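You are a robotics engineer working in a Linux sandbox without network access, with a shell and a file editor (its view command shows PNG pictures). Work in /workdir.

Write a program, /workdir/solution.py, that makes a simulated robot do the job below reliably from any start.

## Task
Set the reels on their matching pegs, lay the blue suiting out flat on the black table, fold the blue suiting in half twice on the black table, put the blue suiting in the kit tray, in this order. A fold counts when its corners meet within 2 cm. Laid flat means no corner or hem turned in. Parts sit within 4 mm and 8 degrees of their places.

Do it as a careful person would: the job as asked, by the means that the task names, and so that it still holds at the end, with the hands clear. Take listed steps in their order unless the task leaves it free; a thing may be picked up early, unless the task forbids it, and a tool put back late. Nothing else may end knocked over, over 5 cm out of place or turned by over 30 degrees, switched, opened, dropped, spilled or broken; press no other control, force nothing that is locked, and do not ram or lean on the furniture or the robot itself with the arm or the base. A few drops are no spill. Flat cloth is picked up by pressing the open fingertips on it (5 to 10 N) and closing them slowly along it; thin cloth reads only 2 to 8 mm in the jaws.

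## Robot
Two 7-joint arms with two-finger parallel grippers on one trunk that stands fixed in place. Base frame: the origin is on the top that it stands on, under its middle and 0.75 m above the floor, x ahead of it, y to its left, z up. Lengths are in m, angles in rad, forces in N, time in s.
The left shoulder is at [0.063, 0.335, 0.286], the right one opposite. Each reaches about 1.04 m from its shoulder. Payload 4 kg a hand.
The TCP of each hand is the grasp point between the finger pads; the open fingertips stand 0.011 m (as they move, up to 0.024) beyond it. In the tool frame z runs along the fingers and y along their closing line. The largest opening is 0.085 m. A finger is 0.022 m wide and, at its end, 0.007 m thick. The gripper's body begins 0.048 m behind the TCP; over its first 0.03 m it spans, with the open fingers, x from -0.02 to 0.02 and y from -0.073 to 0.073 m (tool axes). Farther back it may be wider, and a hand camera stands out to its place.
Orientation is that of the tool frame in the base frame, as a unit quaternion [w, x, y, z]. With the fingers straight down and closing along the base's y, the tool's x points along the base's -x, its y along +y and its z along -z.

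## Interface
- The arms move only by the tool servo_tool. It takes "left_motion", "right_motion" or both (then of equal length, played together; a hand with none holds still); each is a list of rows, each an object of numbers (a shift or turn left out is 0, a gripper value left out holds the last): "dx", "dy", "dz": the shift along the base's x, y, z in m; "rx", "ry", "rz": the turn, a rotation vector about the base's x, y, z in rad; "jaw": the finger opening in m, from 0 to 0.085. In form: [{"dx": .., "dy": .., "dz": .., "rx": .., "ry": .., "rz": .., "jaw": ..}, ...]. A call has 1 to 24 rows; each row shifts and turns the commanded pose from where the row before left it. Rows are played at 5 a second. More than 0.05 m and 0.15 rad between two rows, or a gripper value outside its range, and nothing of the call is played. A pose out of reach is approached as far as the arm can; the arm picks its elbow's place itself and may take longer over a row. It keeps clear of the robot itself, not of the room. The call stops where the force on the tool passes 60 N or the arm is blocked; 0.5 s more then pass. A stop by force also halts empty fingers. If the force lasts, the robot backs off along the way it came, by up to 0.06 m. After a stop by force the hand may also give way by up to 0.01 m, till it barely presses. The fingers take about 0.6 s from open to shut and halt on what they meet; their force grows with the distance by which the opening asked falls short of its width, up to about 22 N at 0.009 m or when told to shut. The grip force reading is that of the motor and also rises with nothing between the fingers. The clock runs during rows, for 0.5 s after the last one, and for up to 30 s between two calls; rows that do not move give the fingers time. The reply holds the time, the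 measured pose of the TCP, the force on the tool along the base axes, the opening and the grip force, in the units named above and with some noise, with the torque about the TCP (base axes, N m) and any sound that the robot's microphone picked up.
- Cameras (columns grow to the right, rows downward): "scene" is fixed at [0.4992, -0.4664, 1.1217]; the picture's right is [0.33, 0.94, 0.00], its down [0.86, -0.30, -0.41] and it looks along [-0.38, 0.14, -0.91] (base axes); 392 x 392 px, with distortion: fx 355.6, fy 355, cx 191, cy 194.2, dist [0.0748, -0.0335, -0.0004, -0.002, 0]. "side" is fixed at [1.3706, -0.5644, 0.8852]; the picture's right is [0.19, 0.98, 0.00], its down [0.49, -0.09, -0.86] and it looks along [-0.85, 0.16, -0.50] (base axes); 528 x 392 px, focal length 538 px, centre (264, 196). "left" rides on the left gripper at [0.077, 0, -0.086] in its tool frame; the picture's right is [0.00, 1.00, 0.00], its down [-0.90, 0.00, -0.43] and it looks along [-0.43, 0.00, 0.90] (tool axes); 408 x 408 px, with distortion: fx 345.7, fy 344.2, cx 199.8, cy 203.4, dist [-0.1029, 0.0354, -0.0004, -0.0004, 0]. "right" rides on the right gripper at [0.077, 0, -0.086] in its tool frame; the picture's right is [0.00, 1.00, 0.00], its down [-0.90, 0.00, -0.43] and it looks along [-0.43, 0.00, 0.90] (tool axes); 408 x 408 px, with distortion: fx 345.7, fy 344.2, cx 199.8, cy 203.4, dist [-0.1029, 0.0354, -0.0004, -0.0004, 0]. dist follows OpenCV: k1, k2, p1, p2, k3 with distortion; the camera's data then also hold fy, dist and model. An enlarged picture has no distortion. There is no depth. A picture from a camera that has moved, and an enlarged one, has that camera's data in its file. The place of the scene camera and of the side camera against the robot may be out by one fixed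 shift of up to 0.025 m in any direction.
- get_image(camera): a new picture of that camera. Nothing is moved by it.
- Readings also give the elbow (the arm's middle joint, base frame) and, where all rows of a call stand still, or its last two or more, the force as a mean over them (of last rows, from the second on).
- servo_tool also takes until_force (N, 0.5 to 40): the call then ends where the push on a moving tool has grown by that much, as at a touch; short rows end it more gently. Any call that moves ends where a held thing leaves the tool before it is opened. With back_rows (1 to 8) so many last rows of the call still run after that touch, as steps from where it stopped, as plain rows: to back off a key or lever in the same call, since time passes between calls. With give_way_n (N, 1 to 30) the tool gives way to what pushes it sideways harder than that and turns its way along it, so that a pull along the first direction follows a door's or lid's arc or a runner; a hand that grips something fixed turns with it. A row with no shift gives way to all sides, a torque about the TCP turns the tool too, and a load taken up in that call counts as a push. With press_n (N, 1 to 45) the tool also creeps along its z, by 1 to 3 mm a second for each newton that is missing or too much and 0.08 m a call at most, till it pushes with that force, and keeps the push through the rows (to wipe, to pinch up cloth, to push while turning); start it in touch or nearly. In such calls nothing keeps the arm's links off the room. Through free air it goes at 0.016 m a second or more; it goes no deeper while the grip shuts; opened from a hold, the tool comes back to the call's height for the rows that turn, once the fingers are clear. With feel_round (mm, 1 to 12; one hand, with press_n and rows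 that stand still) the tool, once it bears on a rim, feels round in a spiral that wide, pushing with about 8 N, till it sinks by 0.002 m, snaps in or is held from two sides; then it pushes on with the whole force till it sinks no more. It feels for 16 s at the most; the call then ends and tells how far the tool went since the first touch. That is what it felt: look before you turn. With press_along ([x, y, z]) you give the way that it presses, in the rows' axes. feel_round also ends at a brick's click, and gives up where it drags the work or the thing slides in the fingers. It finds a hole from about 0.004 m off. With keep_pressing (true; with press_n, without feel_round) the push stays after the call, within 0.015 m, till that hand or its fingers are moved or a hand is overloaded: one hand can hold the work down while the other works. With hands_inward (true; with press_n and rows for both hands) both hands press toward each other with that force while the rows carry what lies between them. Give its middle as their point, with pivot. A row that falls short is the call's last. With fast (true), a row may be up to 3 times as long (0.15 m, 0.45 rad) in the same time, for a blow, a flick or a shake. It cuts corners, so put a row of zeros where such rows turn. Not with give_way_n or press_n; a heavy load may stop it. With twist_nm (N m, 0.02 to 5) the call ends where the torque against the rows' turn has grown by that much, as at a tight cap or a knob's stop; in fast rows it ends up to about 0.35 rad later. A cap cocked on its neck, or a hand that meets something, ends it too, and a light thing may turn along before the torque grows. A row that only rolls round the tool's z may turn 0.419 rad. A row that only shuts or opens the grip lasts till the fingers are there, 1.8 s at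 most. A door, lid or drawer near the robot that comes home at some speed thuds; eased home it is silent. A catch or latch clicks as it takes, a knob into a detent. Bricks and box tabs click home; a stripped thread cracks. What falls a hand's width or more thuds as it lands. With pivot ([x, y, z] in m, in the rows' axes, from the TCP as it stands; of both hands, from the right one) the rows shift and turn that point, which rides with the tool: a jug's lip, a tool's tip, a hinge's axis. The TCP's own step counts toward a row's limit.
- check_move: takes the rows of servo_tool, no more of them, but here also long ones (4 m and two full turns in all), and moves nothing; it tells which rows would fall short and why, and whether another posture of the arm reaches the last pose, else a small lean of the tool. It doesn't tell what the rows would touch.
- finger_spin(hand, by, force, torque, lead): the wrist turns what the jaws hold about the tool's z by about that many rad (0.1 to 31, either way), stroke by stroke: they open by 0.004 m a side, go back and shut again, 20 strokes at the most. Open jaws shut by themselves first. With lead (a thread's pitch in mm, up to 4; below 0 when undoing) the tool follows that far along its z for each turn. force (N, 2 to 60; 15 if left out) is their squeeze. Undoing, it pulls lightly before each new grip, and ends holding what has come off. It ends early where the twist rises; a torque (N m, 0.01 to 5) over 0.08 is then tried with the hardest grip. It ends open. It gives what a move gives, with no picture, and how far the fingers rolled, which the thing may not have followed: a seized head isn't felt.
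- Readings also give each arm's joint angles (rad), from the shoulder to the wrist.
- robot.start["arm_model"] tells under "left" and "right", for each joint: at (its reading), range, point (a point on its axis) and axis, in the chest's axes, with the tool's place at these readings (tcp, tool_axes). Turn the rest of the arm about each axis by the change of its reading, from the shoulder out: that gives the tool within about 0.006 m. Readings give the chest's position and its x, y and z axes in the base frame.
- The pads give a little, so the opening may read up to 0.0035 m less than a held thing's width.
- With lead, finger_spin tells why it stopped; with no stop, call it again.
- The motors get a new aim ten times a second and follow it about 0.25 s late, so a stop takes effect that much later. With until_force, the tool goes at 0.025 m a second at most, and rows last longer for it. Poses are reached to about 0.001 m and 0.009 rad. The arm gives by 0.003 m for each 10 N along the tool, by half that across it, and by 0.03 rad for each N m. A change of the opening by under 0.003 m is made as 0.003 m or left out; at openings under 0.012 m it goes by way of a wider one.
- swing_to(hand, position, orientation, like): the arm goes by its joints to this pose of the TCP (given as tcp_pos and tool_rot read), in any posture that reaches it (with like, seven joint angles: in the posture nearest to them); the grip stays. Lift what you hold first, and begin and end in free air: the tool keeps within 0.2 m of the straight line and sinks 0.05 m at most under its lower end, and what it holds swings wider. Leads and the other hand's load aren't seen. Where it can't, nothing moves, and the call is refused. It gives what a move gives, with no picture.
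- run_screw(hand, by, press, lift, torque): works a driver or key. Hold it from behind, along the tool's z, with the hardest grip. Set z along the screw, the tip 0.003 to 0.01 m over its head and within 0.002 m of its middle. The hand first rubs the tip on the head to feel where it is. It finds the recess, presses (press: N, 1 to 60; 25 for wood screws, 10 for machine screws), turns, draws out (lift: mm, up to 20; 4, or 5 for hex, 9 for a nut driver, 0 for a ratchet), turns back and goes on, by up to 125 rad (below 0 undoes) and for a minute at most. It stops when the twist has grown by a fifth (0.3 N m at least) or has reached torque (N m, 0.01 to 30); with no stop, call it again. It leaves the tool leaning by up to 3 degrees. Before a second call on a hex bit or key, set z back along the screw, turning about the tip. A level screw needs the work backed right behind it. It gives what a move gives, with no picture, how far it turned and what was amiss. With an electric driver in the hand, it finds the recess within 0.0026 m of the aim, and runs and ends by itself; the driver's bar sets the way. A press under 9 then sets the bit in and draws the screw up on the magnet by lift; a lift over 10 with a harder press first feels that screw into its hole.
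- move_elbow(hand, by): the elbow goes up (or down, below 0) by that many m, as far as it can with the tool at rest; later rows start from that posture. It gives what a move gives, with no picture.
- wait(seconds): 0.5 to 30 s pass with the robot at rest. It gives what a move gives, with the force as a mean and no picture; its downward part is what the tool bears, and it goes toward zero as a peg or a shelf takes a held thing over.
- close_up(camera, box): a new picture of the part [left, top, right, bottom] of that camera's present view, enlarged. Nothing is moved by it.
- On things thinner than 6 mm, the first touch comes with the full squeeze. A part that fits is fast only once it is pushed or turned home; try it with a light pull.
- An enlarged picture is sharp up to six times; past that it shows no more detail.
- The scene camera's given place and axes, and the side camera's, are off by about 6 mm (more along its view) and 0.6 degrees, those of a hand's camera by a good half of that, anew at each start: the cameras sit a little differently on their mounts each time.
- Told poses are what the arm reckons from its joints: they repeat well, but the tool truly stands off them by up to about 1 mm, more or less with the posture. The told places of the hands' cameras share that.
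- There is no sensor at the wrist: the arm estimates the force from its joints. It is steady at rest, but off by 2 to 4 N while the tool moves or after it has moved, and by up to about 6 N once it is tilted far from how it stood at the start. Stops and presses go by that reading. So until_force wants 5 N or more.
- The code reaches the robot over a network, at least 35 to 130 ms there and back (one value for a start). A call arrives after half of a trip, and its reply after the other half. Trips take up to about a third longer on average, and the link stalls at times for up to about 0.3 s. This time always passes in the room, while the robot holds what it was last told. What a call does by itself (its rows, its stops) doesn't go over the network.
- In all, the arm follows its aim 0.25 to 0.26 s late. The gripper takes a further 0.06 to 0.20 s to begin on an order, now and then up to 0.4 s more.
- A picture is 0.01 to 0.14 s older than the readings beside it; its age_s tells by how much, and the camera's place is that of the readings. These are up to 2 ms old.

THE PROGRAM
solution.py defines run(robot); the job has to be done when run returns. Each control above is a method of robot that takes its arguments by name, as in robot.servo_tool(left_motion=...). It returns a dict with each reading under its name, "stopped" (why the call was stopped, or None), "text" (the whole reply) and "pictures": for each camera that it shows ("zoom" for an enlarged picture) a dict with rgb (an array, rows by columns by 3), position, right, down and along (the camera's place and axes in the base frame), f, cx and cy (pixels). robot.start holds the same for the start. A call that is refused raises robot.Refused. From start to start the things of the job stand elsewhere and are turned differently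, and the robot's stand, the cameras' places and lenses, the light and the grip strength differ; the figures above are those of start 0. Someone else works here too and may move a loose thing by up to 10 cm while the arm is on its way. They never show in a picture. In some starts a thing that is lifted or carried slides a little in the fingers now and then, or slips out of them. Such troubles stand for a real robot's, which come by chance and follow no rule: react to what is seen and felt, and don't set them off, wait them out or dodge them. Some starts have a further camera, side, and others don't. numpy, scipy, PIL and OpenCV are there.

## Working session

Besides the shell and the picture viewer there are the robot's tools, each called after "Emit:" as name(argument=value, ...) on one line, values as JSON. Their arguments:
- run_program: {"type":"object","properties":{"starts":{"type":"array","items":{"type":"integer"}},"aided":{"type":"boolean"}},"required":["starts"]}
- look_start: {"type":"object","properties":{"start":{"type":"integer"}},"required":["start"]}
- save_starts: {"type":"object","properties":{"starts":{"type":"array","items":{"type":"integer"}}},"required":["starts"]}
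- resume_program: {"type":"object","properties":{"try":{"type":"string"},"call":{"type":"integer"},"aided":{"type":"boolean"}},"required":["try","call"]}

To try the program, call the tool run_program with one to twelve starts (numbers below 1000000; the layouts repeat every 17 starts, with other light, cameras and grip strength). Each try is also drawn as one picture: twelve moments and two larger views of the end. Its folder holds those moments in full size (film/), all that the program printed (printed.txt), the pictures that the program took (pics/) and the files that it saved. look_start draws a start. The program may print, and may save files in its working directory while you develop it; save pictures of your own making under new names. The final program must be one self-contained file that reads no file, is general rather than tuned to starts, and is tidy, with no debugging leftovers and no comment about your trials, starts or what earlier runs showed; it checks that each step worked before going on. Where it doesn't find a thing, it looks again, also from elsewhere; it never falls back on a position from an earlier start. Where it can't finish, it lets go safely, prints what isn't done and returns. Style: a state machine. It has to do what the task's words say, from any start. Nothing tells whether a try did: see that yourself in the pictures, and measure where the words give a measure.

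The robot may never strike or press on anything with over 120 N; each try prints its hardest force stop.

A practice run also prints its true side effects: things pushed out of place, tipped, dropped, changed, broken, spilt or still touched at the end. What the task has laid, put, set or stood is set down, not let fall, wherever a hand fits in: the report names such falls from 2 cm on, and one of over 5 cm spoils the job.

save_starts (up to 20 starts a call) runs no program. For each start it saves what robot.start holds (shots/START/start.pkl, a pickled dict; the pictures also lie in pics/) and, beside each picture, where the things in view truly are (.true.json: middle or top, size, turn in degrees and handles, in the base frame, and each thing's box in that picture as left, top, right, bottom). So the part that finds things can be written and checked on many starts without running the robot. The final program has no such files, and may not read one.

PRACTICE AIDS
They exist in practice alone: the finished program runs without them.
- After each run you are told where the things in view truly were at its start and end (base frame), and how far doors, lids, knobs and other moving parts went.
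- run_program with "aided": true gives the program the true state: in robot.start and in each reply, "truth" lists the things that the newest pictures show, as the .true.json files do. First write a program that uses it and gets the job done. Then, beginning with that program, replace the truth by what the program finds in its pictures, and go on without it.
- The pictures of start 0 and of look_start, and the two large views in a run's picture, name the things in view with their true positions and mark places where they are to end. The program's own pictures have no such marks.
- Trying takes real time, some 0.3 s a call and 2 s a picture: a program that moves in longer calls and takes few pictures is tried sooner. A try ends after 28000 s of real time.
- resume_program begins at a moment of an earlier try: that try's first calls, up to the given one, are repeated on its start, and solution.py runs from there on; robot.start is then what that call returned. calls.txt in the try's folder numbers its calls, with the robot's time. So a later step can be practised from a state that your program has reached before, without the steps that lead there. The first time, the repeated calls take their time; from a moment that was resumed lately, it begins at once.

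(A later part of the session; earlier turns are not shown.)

```bash
cd /workdir && cat src/40_cloth_vision.py src/50_tray_vision.py
```

```text
# ---------------------------------------------------------------- seeing the cloth

SPACING = 0.002  # between the points of an outline


def blueness(rgb):
    return (rgb[..., 2] - rgb[..., 0]) / (rgb[..., 2] + rgb[..., 0] + 16.0)


def cloth_mask(view):
    """The cloth's silhouette, or None. Colour ratios keep shadows out of it."""
    blue = blueness(blur(view.rgb, 0.9))
    smooth = blur(blue, 4)
    if view.seen.mean() < 0.1:
        return None
    ground, peak = np.percentile(smooth[view.seen], [35, 99])
    if peak - ground < 0.12:
        return None
    core = largest(opened((smooth > (ground + peak) / 2) & view.seen, 4))
    if core.sum() * view.step ** 2 < 0.004:
        return None
    around = grown(core, 25) & ~grown(core, 10) & view.seen
    ground = np.median(smooth[around]) if around.any() else ground
    contrast = np.percentile(blue[core], 60) - ground
    if contrast < 0.17:
        return None
    level = ground + 0.45 * contrast
    mask = opened(closed((blue > level) & grown(core, 30) & view.seen, 3), 1)
    mask = ndimage.binary_fill_holes(largest(mask))
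    # Chalk on the table shines through the cloth: bridge the bites that it takes out of the edge.
    red = cv2.medianBlur(view.rgb[..., 0].astype(np.uint8), 7)
    backdrop = cv2.morphologyEx(red, cv2.MORPH_OPEN, np.ones((81, 81), np.uint8))
    chalk = opened((red > 1.6 * backdrop.astype(float) + 12) & (blur(blue, 2) < level), 3)
    patches, count = ndimage.label(grown(chalk, 14))
    for k in range(1, count + 1):
        patch = patches == k
        if (patch & mask).sum() > 100 and patch.sum() * view.step ** 2 < 0.014:
            hull = cv2.convexHull(cv2.findNonZero((patch & mask).astype(np.uint8)))
            mask = cv2.fillConvexPoly(mask.astype(np.uint8), hull, 1) > 0
    return ndimage.binary_fill_holes(mask)


class Cloth:
    """The cloth as seen from above: its outline (anticlockwise), and where that is hem or corner."""

    def __init__(self, view, mask):
        self.view, self.mask = view, mask
        self.area = mask.sum() * view.step ** 2
        self.centre = view.points(ndimage.center_of_mass(mask))
        self.cut_off = bool((mask & ~ndimage.binary_erosion(view.seen, iterations=4)).any())
        self.depth = (ndimage.distance_transform_edt(mask) - ndimage.distance_transform_edt(~mask)) * view.step
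        self.outline = self.trace()
        self.stripes = self.stripe_field()
        self.hem, self.corner, self.tips = self.read_outline()

    def trace(self):
        contours, _ = cv2.findContours(self.mask.astype(np.uint8), cv2.RETR_EXTERNAL, cv2.CHAIN_APPROX_NONE)
        line = self.view.points(max(contours, key=len)[:, 0, ::-1])
        line = ndimage.gaussian_filter1d(line, 1.5, axis=0, mode="wrap")
        if cv2.contourArea(line.astype(np.float32), oriented=True) < 0:
            line = line[::-1]
        line = np.vstack([line, line[:1]])
        run = np.r_[0, np.cumsum(np.linalg.norm(np.diff(line, axis=0), axis=1))]
        at = np.arange(0, run[-1], SPACING)
        return np.stack([np.interp(at, run, line[:, 0]), np.interp(at, run, line[:, 1])], 1)

    def stripe_field(self):
        """The stripes' direction as a complex number of twice its angle."""
        light = np.log(blur(self.view.rgb[..., :2].mean(-1), 0.8) + 8)
        gx, gy = np.gradient(light)
        square = -(gx + 1j * gy) ** 2 * (self.depth > 0.003)
        return (blur(square.real, 5) + 1j * blur(square.imag, 5)) / (blur(np.abs(square), 5) + 1e-9)

    def read_outline(self):
        """A hem runs along the stripes (+1) or straight across them (-1); two such meet squarely at a corner."""
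        z = self.outline @ [1, 1j]
        along = np.roll(z, -5) - np.roll(z, 5)
        along /= np.abs(along) + 1e-9
        inside = z + 0.008j * along
        stripes = self.view.sample(self.stripes, np.stack([inside.real, inside.imag], 1))
        match = stripes * np.conj(along) ** 2
        match = ndimage.uniform_filter1d(match.real, 5, mode="wrap") + 1j * ndimage.uniform_filter1d(match.imag, 5, mode="wrap")
        skew = np.abs(np.angle(match ** 2)) / 4
        hem = ramp(skew, deg(20), deg(9)) * ramp(np.abs(match), 0.3, 0.6) * np.sign(match.real)
        arms = ndimage.uniform_filter1d(hem, 17, mode="wrap")
        turn = np.angle((np.roll(z, -22) - np.roll(z, -6)) / (np.roll(z, 6) - np.roll(z, 22)))
        corner = np.sqrt(np.maximum(-np.roll(arms, 14) * np.roll(arms, -14), 0)) * ramp(np.abs(turn - math.pi / 2), deg(40), deg(15))
        bend = np.angle((np.roll(z, -10) - z) / (z - np.roll(z, 10)))
        tips = np.flatnonzero((bend == ndimage.maximum_filter1d(bend, 21, mode="wrap")) & (bend > deg(28)))
        return hem, ndimage.maximum_filter1d(corner, 7, mode="wrap"), tips

    def arc(self, i, j):
        """Indices of the outline from i on to j."""
        n = len(self.outline)
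        return np.arange(i, i + (j - i) % n + 1) % n

    def inset(self, points):
        return self.view.sample(self.depth, points)

    def edge_line(self, a, b, first, last, reach):
        """(normal, offset) of the outline where it runs within reach of a-b, from first to last along it."""
        along = unit(b - a)
        s, off = (self.outline - a) @ along, (self.outline - a) @ left_of(along)
        near = (s > first) & (s < last) & (np.abs(off) < reach)
        if near.sum() >= 10:
            vx, vy, px, py = cv2.fitLine((self.outline[near] * 1000).astype(np.float32), cv2.DIST_L1, 0, 0.01, 0.01).ravel()
            a, along = np.array([px, py]) / 1000.0, np.array([vx, vy], float)
        return left_of(along), left_of(along) @ a

    def quad(self):
        """Four corners, anticlockwise, where straight lines laid on the four sides meet."""
        corners = cv2.boxPoints(cv2.minAreaRect((self.outline * 1000).astype(np.float32))) / 1000.0
        corners = corners[np.argsort([bearing(c - corners.mean(0)) for c in corners])].astype(float)
        for reach in (0.03, 0.012, 0.006):
            lines = [self.edge_line(a, b, 0.015, np.linalg.norm(b - a) - 0.015, reach) for a, b in zip(corners, np.roll(corners, -1, 0))]
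            corners = np.array([crossing(m, n) for m, n in zip(lines[-1:] + lines[:-1], lines)])
        return corners

    def dents(self, least):
        """Places on the quad's rim that the cloth falls short of, the worst first. A blunt corner counts for more."""
        corners = self.quad()
        rim = rim_of(corners)
        depth = -self.inset(rim)
        for k, corner in enumerate(corners):
            reach = self.outline @ unit(corner - self.centre)
            tip = self.outline[reach > reach.max() - 0.01]
            depth[k * len(rim) // 4] += 0.4 * max(np.ptp(tip @ left_of(unit(corner - self.centre))) - 0.026, 0)
        worst = np.flatnonzero((depth == ndimage.maximum_filter1d(depth, 17, mode="wrap")) & (depth > least))
        return list(rim[worst[np.argsort(-depth[worst])]])

    def sharp_corners(self):
        """The quad's corners, placed by the hems right beside them."""
        quad = self.quad()
        return np.array([crossing(*(self.edge_line(c, quad[(k + side) % 4], 0.008, 0.045, 0.014) for side in (-1, 1))) for k, c in enumerate(quad)])


def crossing(line, other):
    return np.linalg.lstsq([line[0], other[0]], [line[1], other[1]], rcond=None)[0]


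def table_edge(view, valid, axis, low, high):
    """Where, between low and high along x (axis 0) or y (1), the dark table ends; or None."""
    light = np.log(blur(view.rgb, 1.0) + 12)
    change = np.linalg.norm(np.gradient(light, axis=axis), axis=-1) * valid
    strength = np.percentile(change, 80, axis=1 - axis)
    ticks = view.origin[axis] + np.arange(len(strength)) * view.step
    strength[(ticks < low) | (ticks > high)] = 0
    return ticks[np.argmax(strength)] if strength.max() > 0.07 else None


def hem_corner(picture, guess, side, droop):
    """The front corner on one side (+1 is left) of the cloth, near a guess; or None. Its y is read
    behind the length that droops."""
    view = TopView(picture, guess, 0.1)
    blue = ndimage.grey_closing(blueness(blur(view.rgb, 0.7)), 5)
    if view.seen.mean() < 0.2:
        return None
    ground, peak = np.percentile(blue[view.seen], [20, 95])
    mask = largest(opened((blue > (ground + peak) / 2) & view.seen, 2))
    if peak - ground < 0.12 or mask.sum() < 250:
        return None
    out, aside = view.x[mask], view.y[mask] * side
    tip = np.argmax(out + aside)
    beside, behind = np.abs(aside - aside[tip] + 0.012) < 0.006, np.abs(out - out[tip] + 0.012 + droop) < 0.006
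    if not (beside.any() and behind.any()):
        return None
    corner = np.array([out[beside].max(), side * aside[behind].max()])
    return corner if abs(corner[1] - guess[1]) < 0.035 else None


def sides_of(corners):
    return np.linalg.norm(np.roll(corners, -1, 0) - corners, axis=1)


def rim_of(corners):
    return np.concatenate([np.linspace(a, b, 40, endpoint=False) for a, b in zip(corners, np.roll(corners, -1, 0))])


def shape_faults(cloth, corners):
    """How far the silhouette strays from four straight sides, and how far those are from square."""
    missing = -cloth.inset(rim_of(corners)).min()
    outside = max(((a - cloth.outline) @ left_of(unit(b - a))).max() for a, b in zip(corners, np.roll(corners, -1, 0)))
    diagonals = np.linalg.norm(corners[:2] - corners[2:], axis=1)
    return missing, outside, abs(diagonals[0] - diagonals[1])



# ---------------------------------------------------------------- seeing the tray, its pegs and the reels

TRAY_SIZE = np.array([0.29, 0.23])  # toward the row of pegs, and along it
TRAY_RIM, TRAY_FLOOR, BED_SIZE = 0.022, 0.005, 0.22
PEG_ROW, PEG_PITCH, PEG_COUNT = 0.111, 0.055, 4  # the row lies that far from the tray's middle
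DISC_RADIUS = 0.024  # the coloured disc under each peg
REEL_RADIUS, REEL_HEIGHT, BORE_RADIUS = 0.0175, 0.052, 0.0035
REEL_TOP = TRAY_FLOOR + REEL_HEIGHT


def shades(rgb):
    return np.log(np.asarray(rgb, np.float32) + 10)


def tint(rgb):
    """Colour without brightness."""
    s = shades(rgb)
    return np.stack([s[..., 0] - s[..., 1], s[..., 2] - s[..., 1]], -1)


def band_mean(image, mask):
    return cv2.filter2D(image, -1, mask.astype(np.float32) / mask.sum(), borderType=cv2.BORDER_REPLICATE)


class Tray:
    """The tray's middle, and the way from there to its row of pegs."""

    def __init__(self, centre, angle):
        self.centre, self.out = np.asarray(centre, float), heading(angle)
        self.along = left_of(self.out)

    def place(self, out, along):
        return self.centre + np.multiply.outer(out, self.out) + np.multiply.outer(along, self.along)

    def local(self, points):
        return (np.asarray(points) - self.centre) @ np.array([self.out, self.along]).T

    def floor_at(self, point):
        return TRAY_FLOOR if (np.abs(self.local(point)) < TRAY_SIZE / 2).all() else 0.0

    def room(self, points):
        """How far points lie from the walls and the reels, be it in the free compartment or outside."""
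        local = self.local(points)
        return np.maximum((np.abs(local) - TRAY_SIZE / 2).max(-1), BED_SIZE / 2 - np.abs(local - self.local(self.bed)).max(-1))

    @property
    def bed(self):
        """The middle of the compartment that is free for the cloth."""
        return self.place(-0.03, 0.0)

    @property
    def pegs(self):
        return self.place(PEG_ROW, (np.arange(PEG_COUNT) - (PEG_COUNT - 1) / 2) * PEG_PITCH)

    def fitted(self, numbers, points):
        """The tray moved so that the pegs of these numbers stand at these points."""
        old, new = self.pegs[numbers] @ [1, 1j], np.asarray(points) @ [1, 1j]
        turn = np.exp(1j * np.angle(np.vdot(old - old.mean(), new - new.mean()) + 1e-12))
        centre = new.mean() + (self.centre @ [1, 1j] - old.mean()) * turn
        return Tray([centre.real, centre.imag], bearing(self.out) + np.angle(turn))


def find_tray(picture, near, size):
    """Looks for the tray's light rim on the dark table; its coloured end is the one with the pegs."""
    view = TopView(picture, near, size, TRAY_RIM, 0.003)
    light = np.where(view.seen, shades(view.rgb).mean(-1), np.median(shades(view.rgb)[view.seen]))
    warm = np.where(view.seen, np.clip(tint(view.rgb) @ [1, -1], -0.2, 0.6), 0)
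    woody = (np.minimum(light, np.percentile(light, 85)) + warm).astype(np.float32)
    x, y = np.mgrid[-68:69, -68:69] * view.step
    best = (0.45, None, None)
    for angle in np.arange(0, math.pi, deg(2)):
        c, s = heading(angle)
        beyond = np.maximum(np.abs(c * x + s * y) - TRAY_SIZE[0] / 2, np.abs(c * y - s * x) - TRAY_SIZE[1] / 2)
        kernel = np.clip(-beyond / view.step, -1, 1) * (np.abs(beyond) < 0.007)
        kernel = np.where(kernel > 0, kernel / kernel[kernel > 0].sum(), -kernel / kernel[kernel < 0].sum())
        score = cv2.filter2D(woody, -1, kernel.astype(np.float32), borderType=cv2.BORDER_REPLICATE)
        if score.max() > best[0]:
            best = (score.max(), view.points(np.unravel_index(score.argmax(), score.shape)), angle)
    if best[1] is None:
        return None
    return max((Tray(best[1], best[2] + turn) for turn in (0, math.pi)), key=lambda t: np.ptp(disc_tints(picture, t), axis=0).sum())


def colours_at(picture, points):
    """The colours that a picture shows at points; nan outside of it."""
    u, v = np.moveaxis(project(picture, points), -1, 0)
    rgb = np.asarray(picture["rgb"], np.float32)
    return np.stack([ndimage.map_coordinates(rgb[..., k], [v, u], order=1, cval=np.nan) for k in range(3)], -1)


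def lifted(points, z):
    return np.concatenate([points, np.broadcast_to(z, points.shape[:-1])[..., None]], -1)


def spokes(count):
    return np.array([heading(a) for a in np.arange(count) * 2 * math.pi / count])


def disc_tints(picture, tray):
    """The discs' colours, taken near their rims, which stay in sight around a reel."""
    ring = tray.pegs[:, None] + (DISC_RADIUS - 0.003) * spokes(32)
    return np.ma.masked_invalid(tint(colours_at(picture, lifted(ring, TRAY_FLOOR)))).mean(1).filled(0.0)


def fit_circle(picture, centre, radius, z, slack):
    """The centre of a level circle within slack of a guess, or None if too little of its rim shows."""
    rays, step = spokes(72), 0.0002
    ticks = np.arange(-slack, slack + step / 2, step)
    shifts = np.stack(np.meshgrid(ticks, ticks), -1).reshape(-1, 2)
    for reach in (slack, 0.001):
        offsets = np.arange(-reach - 0.0016, reach + 0.0017, step)
        profile = shades(colours_at(picture, lifted(centre + rays[:, None] * (radius + offsets)[:, None], z)))
        change = np.nan_to_num(ndimage.gaussian_filter(profile, (0.7, 2, 0), order=(0, 1, 0), mode=("wrap", "nearest", "nearest")))
        edge = np.linalg.norm(change - 0.7 * change.mean(-1, keepdims=True), axis=-1)  # shadows count for less
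        if reach == slack:
            cells = (shifts @ rays.T - offsets[0]) / step
            votes = ndimage.map_coordinates(np.sqrt(edge), [np.broadcast_to(np.arange(len(rays)), cells.shape), cells], order=1)
            centre = centre + shifts[votes.sum(1).argmax()]
    off = offsets[4:-4][edge[:, 4:-4].argmax(1)]
    on_rim = (np.abs(off - np.median(off)) < 0.0008) & (np.abs(off) < 0.0015)
    model = np.c_[rays, np.ones(len(rays))]
    for _ in range(3):
        if on_rim.mean() < 0.4:
            return None
        fit = np.linalg.lstsq(model[on_rim], off[on_rim], rcond=None)[0]
        on_rim = np.abs(off - model @ fit) < 0.0006
    return centre + fit[:2]


def find_reels(picture, near, size, z=REEL_TOP, shaded=False):
    """The centres of standing reels: light round tops with a dark bore. A top in the hand's shade is dull and patchy."""
    contrast, evenness = (0.2, 0.0) if shaded else (0.45, 4.0)
    view = TopView(picture, near, size, z)
    light = blur(shades(view.rgb).mean(-1), 0.8)
    face = np.min([ndimage.shift(light, r / view.step * ray, order=1, mode="nearest") for r in (0.0065, 0.009) for ray in spokes(10)], axis=0)
    score = blur(face - light, 0.8) * view.seen
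    patch = np.moveaxis(np.mgrid[-22:23, -22:23], 0, -1) * 0.00025
    radii = (BORE_RADIUS - 0.0015, BORE_RADIUS + 0.0017, REEL_RADIUS - 0.006, REEL_RADIUS - 0.0018, REEL_RADIUS + 0.0018)
    reels = []
    for peak in np.argwhere((score == ndimage.maximum_filter(score, 15)) & (score > contrast / 2)):
        centre, high, low = view.points(peak), face[tuple(peak)], light[tuple(peak)]
        for _ in range(2):
            shade = shades(colours_at(picture, lifted(centre + patch, z))).mean(-1)
            dark = np.nan_to_num(ramp(shade, 0.8 * high + 0.2 * low, 0.5 * (high + low))) * (np.linalg.norm(patch, axis=-1) < 0.0055)
            centre = centre + np.tensordot(dark, patch, 2) / (dark.sum() + 1e-6)
        bore, lip, top, rim, beyond = (shades(colours_at(picture, lifted(centre + r * spokes(24), z))) for r in radii)
        edge, unevenness = (np.percentile(np.nan_to_num(np.linalg.norm(rim - other, axis=1)), share) for other, share in ((beyond, 70), (top, 50)))
        size = math.sqrt(dark.sum() / math.pi) * 0.00025
        if np.percentile((lip - bore).mean(1), 10) > contrast and edge > max(0.25, evenness * unevenness) and abs(size - BORE_RADIUS) < 0.001:
            reels.append(centre)
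    return reels


def thread_tints(picture, reel, reels):
    """Colour samples of the thread, from that part of a reel's side that the camera sees."""
    eye = np.asarray(picture["position"])
    turns = bearing(eye[:2] - reel) + np.linspace(-0.7, 0.7, 9)
    side = np.array([[*(reel + (REEL_RADIUS - 0.002) * heading(a)), z] for a in turns for z in np.linspace(0.014, 0.048, 12)])
    on_top = eye[:2] + (side[:, :2] - eye[:2]) * (REEL_TOP - eye[2]) / (side[:, 2:] - eye[2])
    clear = np.all([np.linalg.norm(on_top - c, axis=1) > REEL_RADIUS + 0.003 for c in reels], axis=0)
    tints = tint(colours_at(picture, side[clear]))
    return tints[np.isfinite(tints).all(1)]


def fit_mount(sightings):
    """How a hand's camera sits on its mount, so that all its sightings of a thing agree.

    Takes, for each thing, a list of (picture, point at which it shows the thing)."""
    groups = [[(p, project(p, point), point[2]) for p, point in seen] for seen in sightings if len(seen) > 1]

    def misfit(mount):
        places = [np.array([on_level(remounted(p, mount), uv, z) for p, uv, z in group]) for group in groups]
        apart = np.concatenate([(p - p.mean(0)).ravel() / 0.0004 for p in places])
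        return np.r_[apart / (1 + apart ** 2) ** 0.25, mount[:3] / 0.003, mount[3:] / deg(0.4)]

    return least_squares(lambda milli: misfit(milli / 1000), np.zeros(6), diff_step=1e-3).x / 1000 if groups else np.zeros(6)


class TraySurvey:
    """What several pictures of one hand's camera tell: its mount, the tray and the standing reels."""

    def __init__(self, pictures, near):
        trays = [find_tray(p, near, 0.6) for p in pictures]
        self.tray = trays[0]
        if self.tray is None or any(t and np.linalg.norm(t.centre - self.tray.centre) > 0.025 for t in trays):
            raise Trouble("the tray isn't where it was")
        discs, reels = [[] for _ in range(PEG_COUNT)], []
        for picture, tray in zip(pictures, trays):
            for k, peg in enumerate(tray.pegs if tray and tray.out @ self.tray.out > 0.9 else []):
                centre = fit_circle(picture, peg, DISC_RADIUS, TRAY_FLOOR, 0.005)
                discs[k] += [] if centre is None else [(picture, np.r_[centre, TRAY_FLOOR])]
            for centre in find_reels(picture, self.tray.centre, 0.56):
                known = [r for r in reels if np.linalg.norm(r[0][1][:2] - centre) < 0.02]
                reels += [] if known else [[]]
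                (known or reels)[-1].append((picture, self.at_true_height(picture, centre)))
        reels = sorted((r for r in reels if len(r) > 1), key=len, reverse=True)[:PEG_COUNT]
        self.mount = fit_mount(reels + discs)
        self.reels = [self.place(r) for r in reels]
        pegs = {k: self.place(d) for k, d in enumerate(discs) if len(d) > 1}
        pegs.update({k: r for k, p in enumerate(self.tray.pegs) for r in self.reels if np.linalg.norm(r - p) < 0.014})
        if len(pegs) < 2:
            raise Trouble("the pegs don't show")
        self.tray = self.tray.fitted(list(pegs), list(pegs.values()))
        self.pictures = [remounted(p, self.mount) for p in pictures]
        self.disc_tints = disc_tints(self.pictures[0], self.tray)
        self.threads = [np.concatenate([thread_tints(p, r, self.reels) for p in self.pictures]) for r in self.reels]

    def at_true_height(self, picture, centre):
        z = self.tray.floor_at(centre) + REEL_HEIGHT
        return np.r_[on_level(picture, project(picture, [*centre, REEL_TOP]), z), z]

    def place(self, sightings):
        return np.median([on_level(remounted(p, self.mount), project(p, point), point[2]) for p, point in sightings], axis=0)

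    def match(self, discs):
        """{peg number: place of the reel of its colour}. Thread is duller than the paint."""
        wanted = 0.4 * np.median(discs, axis=0) + 0.6 * discs
        cost = np.zeros((len(self.reels), PEG_COUNT))
        for k, (reel, thread) in enumerate(zip(self.reels, self.threads)):
            cost[k] = ((np.median(thread, axis=0) - wanted) ** 2).sum(1) if len(thread) >= 15 else 0.0
            cost[k] -= 0.05 * (np.linalg.norm(self.tray.pegs - reel, axis=1) < 0.006)
        return {int(peg): self.reels[k] for k, peg in zip(*linear_sum_assignment(cost))}
```

```bash
cd /workdir && cat src/60_reels.py && sed -n 1,200p src/70_flat.py
```

```text
# ---------------------------------------------------------------- the reels

REEL_GRIP = REEL_HEIGHT + 0.002  # the TCP stands this high over the foot of a reel that it holds
PEG_TIP = 0.04
REEL_HOLDS = [(180, 0), (210, 0), (210, -10), (240, -12), (150, 0), (210, -18), (120, 0), (90, 0)]  # yaw and tilt, degrees


def clearance(way, things):
    """How near a broken line comes to any of some places."""
    line = np.concatenate([np.linspace(a[:2], b[:2], 30) for a, b in zip(way, way[1:])])
    return min((np.linalg.norm(line - t, axis=1).min() for t in things), default=1.0)


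class ReelStates:
    """The left hand sets the reels on their pegs."""

    def locate_tray(self):
        rig = self.rig
        scene = rig.picture("scene")
        tray = find_tray(scene, [0.15, 0.0], 1.0) if self.lately("locate_tray") == 1 else None
        for y in (0.0, -0.15, 0.15):
            if tray is None:
                rig.travel({"left": rig.camera_pose([0.22, y], 0.55, deg(20))}, height=0.2, strict=False)
                tray = find_tray(rig.picture("left"), [0.22, y], 0.7)
        if tray is None:
            raise Trouble("the tray doesn't show")
        self.tray = tray
        return self.survey_tray

    def survey_tray(self):
        """Looks at the tray from three sides, which also tells how the camera sits on the hand."""
        rig, pictures = self.rig, []
        self.fallback = self.locate_tray
        yaws = sorted(map(deg, (30, 120, 210)), key=lambda yaw: abs(yaw - rig.pose("left")[3]))
        for yaw, z in zip(yaws, (0.31, 0.27, 0.23)):
            rig.travel({"left": pose(self.tray.centre, z, yaw, 0.22)}, height=0.14, jaw=0.085, strict=False)
            pictures.append(rig.picture("left"))
        self.survey = survey = TraySurvey(pictures, self.tray.centre)
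        rig.mount["left"] = rig.mount["left"] + survey.mount
        self.discs = survey.disc_tints if self.discs is None else self.discs
        self.tray, self.reels = survey.tray, survey.match(self.discs)
        self.fallback, self.reels_set = self.survey_tray, len(self.reels) == PEG_COUNT and not self.loose_reels()
        if len(self.reels) < PEG_COUNT:
            return self.stand_reel_up
        return self.after_reels if self.reels_set else self.take_reel

    def loose_reels(self):
        return [k for k, place in self.reels.items() if np.linalg.norm(place - self.tray.pegs[k]) > 0.004]

    def carry_way(self, k):
        """Where reel k goes: in at its peg from the side of the open floor, or aside if that peg is taken."""
        others = [place for j, place in self.reels.items() if j != k]
        peg = self.tray.pegs[k]
        way = [self.reels[k], peg - 0.045 * self.tray.out, peg]
        if clearance([peg, peg], others) < 0.03:
            way = [self.reels[k], self.free_spot(others)]
        return way, clearance(way, others) > 2 * REEL_RADIUS + 0.005

    def free_spot(self, others):
        spots = [self.tray.place(a, b) for a in (-0.03, 0.02, -0.08) for b in (0.0, -0.055, 0.055)]
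        return max(spots, key=lambda s: min(clearance([s, s], others), 0.09))

    def take_reel(self):
        rig = self.rig
        k = max(self.loose_reels(), key=lambda k: (len(self.carry_way(k)[0]), self.carry_way(k)[1], self.tray.local(self.reels[k])[0]))
        way, low = self.carry_way(k)
        floor = self.tray.floor_at(way[0])
        others = [place for j, place in self.reels.items() if j != k] + list(self.tray.pegs)
        for yaw, tilt in np.radians(REEL_HOLDS):
            fingers = [way[0] + 0.03 * left_of(heading(yaw)) * side for side in (-1, 1)]
            poses = [pose(way[0], z, yaw, tilt) for z in (0.13, floor + REEL_GRIP)] + [pose(way[-1], z, yaw, tilt) for z in (0.12, REEL_GRIP)]
            if min(clearance([f, f], [o for o in others if np.linalg.norm(o - way[0]) > 0.02]) for f in fingers) > 0.024 and rig.reaches({"left": poses}, 0.05):
                break
        else:
            raise Trouble("no hold reaches both the reel and its peg")
        rig.travel({"left": poses[0]}, height=0.13, jaw=0.052)
        seen = find_reels(rig.picture("left"), way[0], 0.06, floor + REEL_HEIGHT)
        if not seen or np.linalg.norm(seen[0] - way[0]) > 0.005:
            raise Trouble("the reel isn't where it was")
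        self.reels[k] = seen[0]
        grip = pose(seen[0], floor + REEL_GRIP, yaw, tilt)
        rig.move({"left": [grip + [0, 0, 0.035, 0, 0, 0]]})
        if rig.move({"left": [grip]}, until_force=10):
            raise Trouble("the fingers met something on the way down to the reel")
        rig.trim("left", grip)
        rig.play({"left": [{"jaw": 0.04}, {"jaw": 0.02}]})
        if abs(rig.gap("left") - 2 * REEL_RADIUS) > 0.006:
            raise Trouble("the jaws didn't shut on the reel")
        at = rig.pose("left")
        foot = np.r_[seen[0], floor] - at[:3]
        foot[:2] -= (foot[:2] @ left_of(heading(yaw))) * left_of(heading(yaw))  # the jaws centre it
        self.held = (k, grip, tool_axes(at).T @ foot, low)
        return self.set_reel

    def set_reel(self):
        rig = self.rig
        k, grip, foot, low = self.held
        way = self.carry_way(k)[0]

        def with_foot_at(xy, z, turned):
            return np.r_[np.r_[xy, z] - tool_axes(turned) @ foot, turned[3:]]

        height = (PEG_TIP if low else REEL_TOP) + 0.008
        rig.move({"left": [with_foot_at(p, height, grip) for p in way]}, step=0.025)
        picture = rig.picture("left")
        at = rig.pose("left")
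        top = at[:3] + tool_axes(at) @ foot + [0, 0, REEL_HEIGHT]
        seen = [s for s in find_reels(picture, top, 0.05, top[2], shaded=True) if np.linalg.norm(s - top[:2]) < 0.0045]
        if not seen and self.lately("put_reel_back") < 3:
            raise Trouble("the reel has slid in the fingers")
        aim, across = way[-1], left_of(heading(at[3]))
        disc = fit_circle(picture, aim, DISC_RADIUS, TRAY_FLOOR, 0.003)
        say('in hand', k, [r3((s - top[:2]) * 1000, 1) for s in seen], 'disc', None if disc is None else r3((disc - way[-1]) * 1000, 1), 'gap', rig.gap('left'), 't', rig.now['time'])
        if seen and disc is not None:
            aim = (aim + disc) / 2 + across * (((disc - aim) / 2 - seen[0] + top[:2]) @ across)
        rig.trim("left", with_foot_at(aim, height, at))
        seat = with_foot_at(aim, TRAY_FLOOR + 0.001, at)
        rig.move({"left": [seat]}, step=0.01, until_force=6)
        if rig.pose("left")[2] - seat[2] > 0.015:
            rig.shift(["left"], [0, 0, 0.002])
            rig.play({"left": [{}]}, press_n=8, press_along=[0, 0, -1], feel_round=5)
            say('  felt', rig.now['text'][:300])
            rig.move({"left": [np.r_[rig.pose("left")[:2], seat[2:]]]}, step=0.01, until_force=8)
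        if rig.pose("left")[2] - seat[2] > 0.015:
            raise Trouble("the reel didn't go onto its peg")
        self.leave_reel()
        self.reels[k] = way[-1]
        return self.take_reel if self.loose_reels() else self.survey_tray

    def leave_reel(self):
        self.rig.play({"left": [{"jaw": 0.044}, {"dz": 0.03}, {"dz": 0.04}]})
        self.held = None

    def put_reel_back(self):
        rig, grip = self.rig, self.held[1]
        self.history.append("put_reel_back")
        if rig.gap("left") > 0.028:
            rig.travel({"left": grip + [0, 0, 0.035, 0, 0, 0]}, height=0.13, step=0.025, strict=False)
            rig.move({"left": [grip]}, step=0.01, until_force=6, strict=False)
        self.leave_reel()

    def stand_reel_up(self):
        raise Trouble("a reel is missing")


# ---------------------------------------------------------------- laying the cloth flat

SIDE = 0.297  # of the square cloth
PINCH = 0.044  # the opening with which cloth is pinched up
LOOK_HEIGHT = 0.52
LOOKOUTS = [(0.18, -0.70), (0.05, -0.82), (0.24, -0.5), (0.24, -0.1), (0.24, 0.12), (-0.15, -0.7)]
LEFT_WAIT = pose((0.40, -0.27), 0.2, deg(85), deg(35))
LEFT_PARK = pose((0.36, 0.3), 0.24, deg(120))
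TRAY_SIDE = -0.42  # left of this y, the arms work over the tray
LEFT_LINE = -0.485  # the y along which the left hand lays the cloth
REARWARD = np.array([-1.0, 0.0])


class Table:
    """The front edge and the right end of the table, as far as they have been seen."""

    def __init__(self):
        self.fronts, self.ends = [], []
        self.felt = None  # where a fingertip met the front edge
        self.sight_error = np.zeros(3)  # by how much pictures from above place that edge wrongly

    def note(self, view, covered):
        valid = ndimage.binary_erosion(view.seen if covered is None else view.seen & ~grown(covered, 4), iterations=3)
        for found, edge in ((self.fronts, table_edge(view, valid, 0, 0.3, 0.46)), (self.ends, table_edge(view, valid, 1, -1.1, -0.82))):
            found += [] if edge is None else [edge]

    @property
    def edge(self):
        if not self.fronts:
            raise Trouble("the table's edge doesn't show")
        return self.felt or np.median(self.fronts)

    @property
    def front(self):
        """As far as the table is sure to reach."""
        return self.edge - 0.006

    def margin(self, points):
        """How far inside the edges points lie."""
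        end = np.median(self.ends) + 0.006 if self.ends else -np.inf
        return np.minimum(self.front - points[..., 0], points[..., 1] - end)


def pinch_spot(cloth, table, tip, yaw):
    """The place nearest to a tip at which both open fingertips stand on the cloth, or None."""
    ticks = np.arange(-0.07, 0.071, 0.002)
    spots = tip + np.stack(np.meshgrid(ticks, ticks), -1).reshape(-1, 2)
    feet = spots + np.array([[(PINCH / 2 + 0.003) * a * left_of(heading(yaw)) + 0.013 * b * heading(yaw)] for a in (-1, 1) for b in (-1, 1)])
    off_cloth = np.maximum(0.005 - cloth.inset(feet), 0).mean(0)
    cost = np.linalg.norm(spots - tip, axis=1) + 6 * off_cloth + (table.margin(feet).min(0) < 0.006)
    return spots[cost.argmin()] if cost.min() < 0.075 else None


def lead_spot(cloth, table, way):
    """Where two open fingers stand on the cloth, just inside the middle of the side that faces a way."""
    ahead, aside = (ticks.ravel() for ticks in np.meshgrid(*[np.arange(-0.2, 0.2, 0.002)] * 2))
    spots = cloth.centre + np.outer(ahead, way) + np.outer(aside, left_of(way))
    inset = np.min([cloth.inset(spots + side * left_of(way)) for side in (-0.035, 0.035)], axis=0)
    unfit = (inset < 0.004) | (table.margin(spots) < 0.06)
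    if unfit.all():
        raise Trouble("too little of the suiting lies on the table")
    return spots[np.argmin(2 * np.abs(aside) - ahead + 10 * np.maximum(0.023 - inset, 0) + 9 * unfit)]


class Pair:
    """Two tips of the outline by which the hands could spread the cloth, and how much they promise."""

    def __init__(self, cloth, table, i, j):
        self.tips = cloth.outline[[i, j]]
        self.span = np.linalg.norm(self.tips[0] - self.tips[1])
        self.yaw = bearing(self.tips[0] - self.tips[1])
        arc = min(cloth.arc(i, j), cloth.arc(j, i), key=len)
        line = cloth.outline[arc]
        free = table.margin(line) > 0.004
        self.hem = max(np.maximum(way * cloth.hem[arc] * free, 0).mean() for way in (-1, 1))
        self.corners = cloth.corner[[i, j]] * (table.margin(self.tips) > -0.012)
        bulge = np.abs((line - self.tips[0]) @ left_of(heading(self.yaw))).max()
        hem_length = min(self.hem * len(arc) * SPACING, SIDE) * ramp(bulge, 0.09, 0.03)
        one_hem = cloth.hem[arc[:22]].sum() * cloth.hem[arc[-22:]].sum() > 0  # both ends lie the same way to the stripes
        neighbours = one_hem * ramp(self.corners.min(), 0.25, 0.6)
        self.cornered = neighbours > 0.4
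        self.whole = neighbours > 0.7 and self.hem > 0.75 and abs(self.span - SIDE) < 0.03
        self.facing = unit(self.tips.mean(0) - cloth.centre)
        self.score = (hem_length + 0.05 * self.corners.sum() + 0.25 * neighbours + 0.1 * self.whole + 0.5 * min(self.span, SIDE)
                      - 0.5 * bulge - 4 * max(self.span - SIDE - 0.02, 0))


class FlatStates:
    """Both hands spread the cloth, again and again by the best pair of tips, till it lies flat."""

    def view_cloth(self, spot, size=0.52, yaw=0.0):
        """The cloth as the right hand's camera sees it from over a spot, or None."""
        rig = self.rig
        eye = np.array([min(spot[0], 0.25), spot[1]])
        rig.station("right", rig.camera_pose(eye, LOOK_HEIGHT, yaw), 0.2, 0.085)
        picture = rig.close_up("right", [*spot, 0.0], size)
        view = TopView({**picture, "position": picture["position"] - self.table.sight_error}, spot, size + 0.06)
        mask = cloth_mask(view)
        self.table.note(view, mask)
        return None if mask is None else Cloth(view, mask)

    def stand_by(self, place):
        rig = self.rig
        if np.linalg.norm((rig.pose("left") - place)[:3]) > 0.01:
            rig.station("left", place, 0.15, PINCH)

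    def see_cloth(self, size=0.5):
        """The whole cloth, looked for where it was last and then all over the table."""
        for spot in [self.cloth_at] + LOOKOUTS:
            for _ in range(3):
                if spot[1] > TRAY_SIDE:
                    self.stand_by(LEFT_PARK)
                elif self.rig.pose("right")[1] < TRAY_SIDE:
                    self.stand_by(LEFT_WAIT)
                cloth = self.view_cloth(spot, size, deg(130) if spot[1] > TRAY_SIDE else 0.0)
                size = 0.56
                if cloth is None:
                    break
                self.cloth_at = spot = cloth.centre
                if not cloth.cut_off:
                    note('cloth', cloth=cloth)
                    return cloth
        raise Trouble("the suiting doesn't show")

    def base_clearance(self, spot, yaw):
        """How far from the right arm's base a hand passes that leans from a spot toward yaw."""
        return (self.rig.base["right"] - spot) @ left_of(heading(yaw))

    def left_leans(self, spot, wanted):
        """(yaw, tilt), the best first, with which the left hand gets to a spot past the right arm's base.

        The less it leans, the better it pinches."""
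        rig, leans = self.rig, []
        for tilt in np.radians([22, 30, 38, 46]):
            for yaw in np.radians(np.arange(50, 131, 8)):
                wrist = np.r_[spot, 0.03] - HAND_LENGTH * tool_axes(pose(spot, 0, yaw, tilt))[:, 2]
                if np.linalg.norm(wrist - rig.shoulder["left"]) < ARM_LENGTH - 0.005 and self.base_clearance(spot, yaw) > 0.112:
                    leans.append((yaw, tilt))
        return sorted(leans, key=lambda lean: abs(lean[0] - wanted) + 1.5 * lean[1])

    def holds_for(self, cloth, pair):
        """{hand: pose} for pinching a pair of tips, or None if the hands don't get there."""
        right = pinch_spot(cloth, self.table, pair.tips[1], pair.yaw)
        near = pinch_spot(cloth, self.table, pair.tips[0], deg(90))
        if right is None or near is None or not deg(15) < pair.yaw < deg(165):
            return None
        right = self.rig.right_pose([right], pair.yaw)
        if self.rig.wrist_room([right[:2]], *right[3:5]) < WRIST_ROOM:
            return None
        for yaw, tilt in self.left_leans(near, pair.yaw)[:6]:
            left = pinch_spot(cloth, self.table, pair.tips[0], yaw)
            apart = 0.0 if left is None else np.linalg.norm(left - right[:2])
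            if apart > 0.06:
                holds = {"left": pose(left, 0.025, yaw, tilt), "right": np.r_[right[:4], min(right[4], -deg(25) * ramp(apart, 0.13, 0.07)), 0]}
                if self.rig.reaches({h: [p + UP, p] for h, p in holds.items()}, PINCH):
                    return holds
        return None

    def last_handling(self):
        return next((state for state in reversed(self.history) if state in ("pull_open", "spread", "swivel")), None)

    def stalls(self):
        """For how many spreads the cloth hasn't come any further open."""
        best = stalls = 0
        for share in self.shares.values():
            best, stalls = (share, 0) if share > best + 0.025 else (best, stalls + 1)
        return stalls

    def ranked_pairs(self, cloth):
        pairs = [Pair(cloth, self.table, i, j) for i in cloth.tips for j in cloth.tips if i != j]
        pairs = [p for p in pairs if p.span > (0.06 if p.cornered else 0.14)]
        stalls, fault = self.stalls(), min(rim_of(cloth.quad()), key=lambda point: cloth.inset([point])[0])
        lasting = cloth.area > 0.82 * SIDE ** 2 and (stalls > 2 or self.pair and self.pair.whole)
        for pair in pairs:
            if self.last_handling() == "swivel":
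                pair.score, pair.whole = pair.score - 0.4 * pair.facing[0], pair.whole and self.pair.whole
            elif lasting and clearance(pair.tips, [fault]) < 0.05:  # a fault that hanging leaves has to be stretched out
                pair.score, pair.whole = pair.score + 0.5, False
            pair.score -= 0.1 * stalls * max(pair.facing[0], 0)  # the front hem is the one that was just held
        return sorted(pairs, key=lambda p: -p.score)

    def rear_hem(self, cloth):
        """Spread by its rear hem the cloth turns over, so what was tucked under comes to lie on top."""
        corners = squared_up(cloth.quad())[[3, 0]]
        pair = Pair(cloth, self.table, *(np.linalg.norm(cloth.outline - corner, axis=1).argmin() for corner in corners))
        pair.span, pair.score = np.linalg.norm(corners[0] - corners[1]), 2.0
        pair.whole = pair.span > SIDE - 0.012
        return pair

    def worth_smoothing(self, cloth, dent):
        """A first stroke is always tried, and more of them as long as they help."""
        depth = -cloth.inset([dent])[0]
        before = [old for place, old in self.smoothed if np.linalg.norm(cloth.centre + place - dent) < 0.04]
        return self.last_handling() != "swivel" and depth < 0.05 and len(before) < 3 and depth < min(before, default=1.0) - 0.003

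    def judge_spread(self):
        """Looks at the cloth and chooses what brings it nearer to lying flat."""
        self.fallback, self.done = self.judge_spread, 0
```

```bash
cd /workdir && sed -n 200,400p src/70_flat.py
```

```text
        self.fallback, self.done = self.judge_spread, 0
        self.cloth = cloth = self.see_cloth()
        share, on_bare_table = cloth.area / SIDE ** 2, cloth.centre[1] < TRAY_SIDE
        if share > 0.55 and cloth.outline[:, 0].min() > 0.045 and self.needs_drawing_in(cloth, -0.003):
            return self.draw_in
        self.shares.setdefault(self.lately("spread"), share)
        corners = squared_up(cloth.quad())
        sides, outside = sides_of(corners), shape_faults(cloth, corners)[1]
        ease = 0.0005 * min(self.stalls(), 4)  # the pinches leave small creases, which spreading only moves about
        square = share > 0.88 and sides.min() > 0.275 and sides.max() < 0.325 and outside < 0.014
        dents = cloth.dents(0.0105 + ease) if square else []
        flat = square and not dents and share > 0.94 and sides.min() > 0.281 and outside < 0.009 + ease
        say('  quad', r3(sides), r3(outside), 'dents', [(r3(d, 2), r3(-cloth.inset([d])[0])) for d in dents], 'area', r3(share), 'margin', r3(self.table.margin(cloth.outline).min()), square)
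        if flat and self.table.margin(cloth.outline).min() > -0.006 and abs(bearing(corners[2] - corners[1]) - deg(90)) < deg(18):
            self.done = 1
            if corners[2, 1] > LEFT_LINE + 0.005: say('  FLAT')
            return self.gauge_camera if corners[2, 1] > LEFT_LINE + 0.005 else self.moving_aside(LEFT_LINE + 0.025 - corners[2, 1])
        self.dent = next((dent for dent in dents if self.worth_smoothing(cloth, dent)), None)
        if self.dent is not None:
            return self.smooth
        if not on_bare_table or self.last_handling() != "pull_open" and (share < 0.38 or self.stalls() > 5 or len(self.shares) > 10):
            return self.pull_open
        if share > 0.55 and cloth.outline[:, 1].max() < LEFT_LINE - 0.025 and self.lately("move_aside", 2) == 0:
            return self.moving_aside(LEFT_LINE - cloth.outline[:, 1].max())
        return self.choose_pair([self.rear_hem(cloth)] * bool(dents) + self.ranked_pairs(cloth)[:20])

    def choose_pair(self, pairs):
        """Takes the best pair that the hands reach, unless a much better one can be brought within reach."""
        pairs = [pair for pair in pairs if pair.score > 0.03]
        can_swivel = self.cloth.area > 0.55 * SIDE ** 2 and self.last_handling() == "spread" and pairs and pairs[0].score > 0.5
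        for pair in pairs:
            if can_swivel and pair.score < pairs[0].score - 0.14:
                break
            self.pair, self.holds = pair, self.holds_for(self.cloth, pair)
            if self.holds:
                say('  pair', 'score', r3(pair.score), 'hem', r3(pair.hem, 2), r3(pair.corners, 1), pair.whole, 'best', r3(pairs[0].score), 'facing', r3(pair.facing, 1), 'stalls', self.stalls(), 'left', r3(self.holds['left'][:2]), r3(np.degrees(self.holds['left'][3:5]), 0))
                note('holds', holds=self.holds)
                return self.spread
        if can_swivel:
            self.pair = pairs[0]
            return self.swivel
        return self.pull_open

    def smooth(self):
        """One fingertip holds the cloth while the other strokes out over a corner or hem that is turned up.

        The hand has to stand upright for that, which it can't near its arm's base."""
        rig, cloth, dent = self.rig, self.cloth, self.dent
        depth = -cloth.inset([dent])[0]
        out = unit(dent - cloth.outline[np.linalg.norm(cloth.outline - dent, axis=1) < depth + 0.02].mean(0) + 0.01 * unit(dent - cloth.centre))
        stroke = np.clip(2 * depth + 0.008, depth + 0.028, 0.084)
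        spot = dent - stroke * out
        room = min(rig.room_to_left(place, WRIST_ROOM) for place in (spot, (spot + dent) / 2))
        if room < 0 and self.lately("move_aside", 3) == 0:
            return self.moving_aside(room - 0.012)
        self.smoothed.append((dent - cloth.centre, depth))
        yaw = nearest_turn(bearing(out) + math.pi / 2, rig.easy_yaw("right", spot), math.pi)
        hold = pose(spot, 0, yaw, 0.0, deg(3) * np.sign(left_of(heading(yaw)) @ out))  # the stroking finger just clears the table
        say('  smooth', r3(dent), r3(depth), r3(out, 2), r3(np.degrees(hold[3:]), 0))
        rig.pin({"right": hold})
        jaws = np.linspace(0, stroke, math.ceil(stroke / 0.004) + 1)
        rows = [{**dict(zip(("dx", "dy"), (out * (b - a) / 2).tolist())), "dz": finger_reach(b) - finger_reach(a), "jaw": b} for a, b in zip(jaws.tolist(), jaws[1:].tolist())]
        rig.play({"right": rows}, press_n=PIN_FORCE, press_along=[0, 0, -1])
        rig.rise(["right"], 0.08)
        return self.judge_spread

    def swivel(self):
        """Turns the cloth on the table till the chosen pair lies at the rear, where both hands reach it."""
        rig, centre = self.rig, self.cloth.centre
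        turn = nearest_turn(math.pi - bearing(self.pair.facing), 0.0)
        self.cloth_at = np.array([self.table.edge - 0.18, LEFT_LINE - SIDE / 2])
        say('  swivel', r3(np.degrees(turn), 0))
        rig.pin({"right": pose(centre, 0, rig.easy_yaw("right", centre) - turn / 2)}, 0.085)
        rig.slide({"right": self.cloth_at - centre}, turn)
        rig.rise(["right"], 0.08)
        return self.judge_spread

    def lone_hold(self, cloth, way):
        """(pose, turn) with which the right hand takes the best tip in reach and makes it lead along a way."""
        rig = self.rig
        tips = sorted(cloth.tips, key=lambda i: -cloth.corner[i] - 3 * np.linalg.norm(cloth.outline[i] - cloth.centre))
        middle = cloth.view.points(np.unravel_index(cloth.depth.argmax(), cloth.depth.shape))
        for tip in [*cloth.outline[tips], middle, *cloth.outline[::20]]:
            near = cloth.outline[np.linalg.norm(cloth.outline - tip, axis=1) < 0.05]
            outward = bearing(tip - near.mean(0)) if len(near) else bearing(way)
            turn = nearest_turn(bearing(way) - outward, 0.0)
            yaw = nearest_turn(outward + math.pi / 2, rig.easy_yaw("right", tip) - 0.35 * turn, math.pi)
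            spot = pinch_spot(cloth, self.table, tip, yaw)
            if spot is not None and self.tray.room(spot) > 0.04:
                hold = pose(spot, 0.025, yaw)
                if rig.reaches({"right": rig.route("right", hold, 0.1)}, PINCH):
                    return hold, np.clip(yaw + turn, deg(-10), deg(250)) - yaw
        raise Trouble("no part of the suiting is in reach")

    def pull_open(self):
        """The right hand lifts the best corner and draws it to where the left hand can join in."""
        rig, cloth = self.rig, self.cloth
        self.fallback, self.done, self.shares, self.smoothed, self.pair = self.judge_spread, 0, {}, [], None
        start, end = np.array([0.06, -0.84]), np.array([self.table.front - 0.075, LEFT_LINE + 0.035])
        hold, turn = self.lone_hold(cloth, end - start)
        spot, yaw = hold[:2], hold[3]
        note('holds', holds={'right': hold})
        gaps = rig.pinch({"right": hold}, PINCH, self.tray.floor_at(spot))
        say('  pull', gaps)
        lift = [pose((spot + cloth.centre) / 2, 0.12, yaw)]
        if cloth.centre[1] > TRAY_SIDE:
            lift = rig.route("right", pose((0.3, -0.56), 0.46, yaw + turn), 0.46)
        rig.move({"right": lift + [pose(start, 0.22, yaw + turn)]}, step=0.04, strict=False)
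        rig.move({"right": [pose(start + 0.9 * (end - start), 0.05, yaw + turn), pose(end, 0.033, yaw + turn)]}, step=0.03, strict=False)
        rig.let_go(["right"], 0.012 * unit(end - start))
        self.cloth_at = end + 0.4 * (start - end)
        return self.judge_spread

    def spread(self):
        """Lifts the cloth by two tips, draws it taut and lays it toward the table's front edge.

        Held corners would curl under on the table, so they are let go just at the edge."""
        rig, pair, self.smoothed = self.rig, self.pair, []
        gaps = rig.pinch(self.holds, PINCH)
        span = np.linalg.norm(self.holds["left"][:2] - self.holds["right"][:2])
        whole = pair.whole and max(gaps) < 0.0028

        def way(*stations):
            return {"left": [pose((x, LEFT_LINE), z, np.interp(x, [0.13, 0.28], [deg(60), deg(88)]), deg(45)) for x, z in stations],
                    "right": [pose((x, LEFT_LINE - span), z, deg(90)) for x, z in stations]}

        span = span + SIDE - 0.009 - pair.span if whole else max(span - 0.005, 0.13)
        rig.move(way((0.2, 0.2), (0.17, 0.33)), step=0.035, strict=False)
        for _ in range(0 if whole else 3):
            taut = rig.shift(["right"], [0, -0.072, 0], rows=24, until_force=5)
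            span = rig.pose("left")[1] - rig.pose("right")[1] - 0.008 * taut
            if taut or span > SIDE:
                break
        say('  spread', r3(gaps, 4), 'span', r3(span), whole, 't', rig.now['time'])
        rig.move(way((0.13, 0.33), (0.13, 0.3)), step=0.02, strict=False)
        reach = self.table.front + 0.018 + 0.03  # x + z stays the same, so the cloth is neither dragged nor pleated
        rig.move(way((0.13, 0.285), (0.145, reach - 0.145), (0.28, reach - 0.28), (reach - 0.03, 0.03)), step=0.02)
        rig.let_go(["right"], (0.0, 0.0))
        self.cloth_at = np.array([0.24, LEFT_LINE - SIDE / 2 + 0.02])
        return self.draw_back

    def draw_back(self):
        """The right hand pins the cloth before the left lets go, so it can't slide off, and draws it back."""
        rig = self.rig
        cloth = self.view_cloth(self.cloth_at)
        if cloth is not None: note('cloth', cloth=cloth)
        if cloth is None:
            raise Trouble("too little of the suiting lies on the table")
        rear = lead_spot(cloth, self.table, REARWARD)[0]
        corners = [i for i in cloth.tips if cloth.corner[i] > 0.5 and cloth.outline[i, 0] < rear + 0.02]
        if len(corners) == 2 and np.ptp(cloth.outline[corners, 1]) > SIDE - 0.02:
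            by = np.array([self.table.front - 0.01 - SIDE, LEFT_LINE + 0.015]) - cloth.outline[corners].max(0)
        else:
            by = REARWARD * max(cloth.outline[:, 0].min() + SIDE + 0.012 * (cloth.area > 0.5 * SIDE ** 2) - self.table.front, 0.03)
        by = self.pin_lead(cloth, REARWARD, by)
        say('  back', r3(by))
        rig.shift(HANDS, [0.035, 0, 0], rows=3)
        rig.let_go(["left"], (0.0, 0.0))
        rig.slide({"right": by - [0.035, 0]})
        rig.rise(["right"], 0.08)
        self.cloth_at = cloth.centre + by
        return self.judge_spread

    def pin_lead(self, cloth, way, by):
        """Pins the side of the cloth that faces a way, to be drawn by a shift. Tells that shift, bent to pass the arm's base."""
        spot = lead_spot(cloth, self.table, way)
        by = by + [0.0, min(self.rig.room_to_left(spot + by, 0.19), 0.0)]
        self.rig.pin({"right": self.rig.right_pose([spot, spot + by], nearest_turn(bearing(way), deg(45), math.pi))}, 0.07)
        return by

    def drag(self, by):
        by = self.pin_lead(self.cloth, unit(by), by)
        self.rig.slide({"right": by})
        self.rig.rise(["right"], 0.08)
        self.cloth_at = self.cloth.centre + by
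        return self.fallback

    def needs_drawing_in(self, cloth, overhang):
        return cloth.outline[:, 0].max() > self.table.edge + overhang and self.lately("draw_in", 7) < 2

    def draw_in(self):
        """Draws cloth that stands over the table's edge back onto the table."""
        over = self.cloth.outline[:, 0].max() - self.table.edge
        say('  draw in', r3(over))
        return self.drag(REARWARD * (0.016 + over + 0.5 * max(over, 0)))  # what droops looks shorter than it is

    def moving_aside(self, leftward):
        self.leftward = leftward
        return self.move_aside

    def move_aside(self):
        """Draws the cloth along the table's edge, to where a hand can work on it."""
        say('  aside by', r3(self.leftward))
        return self.drag(np.array([0.0, self.leftward]))
```

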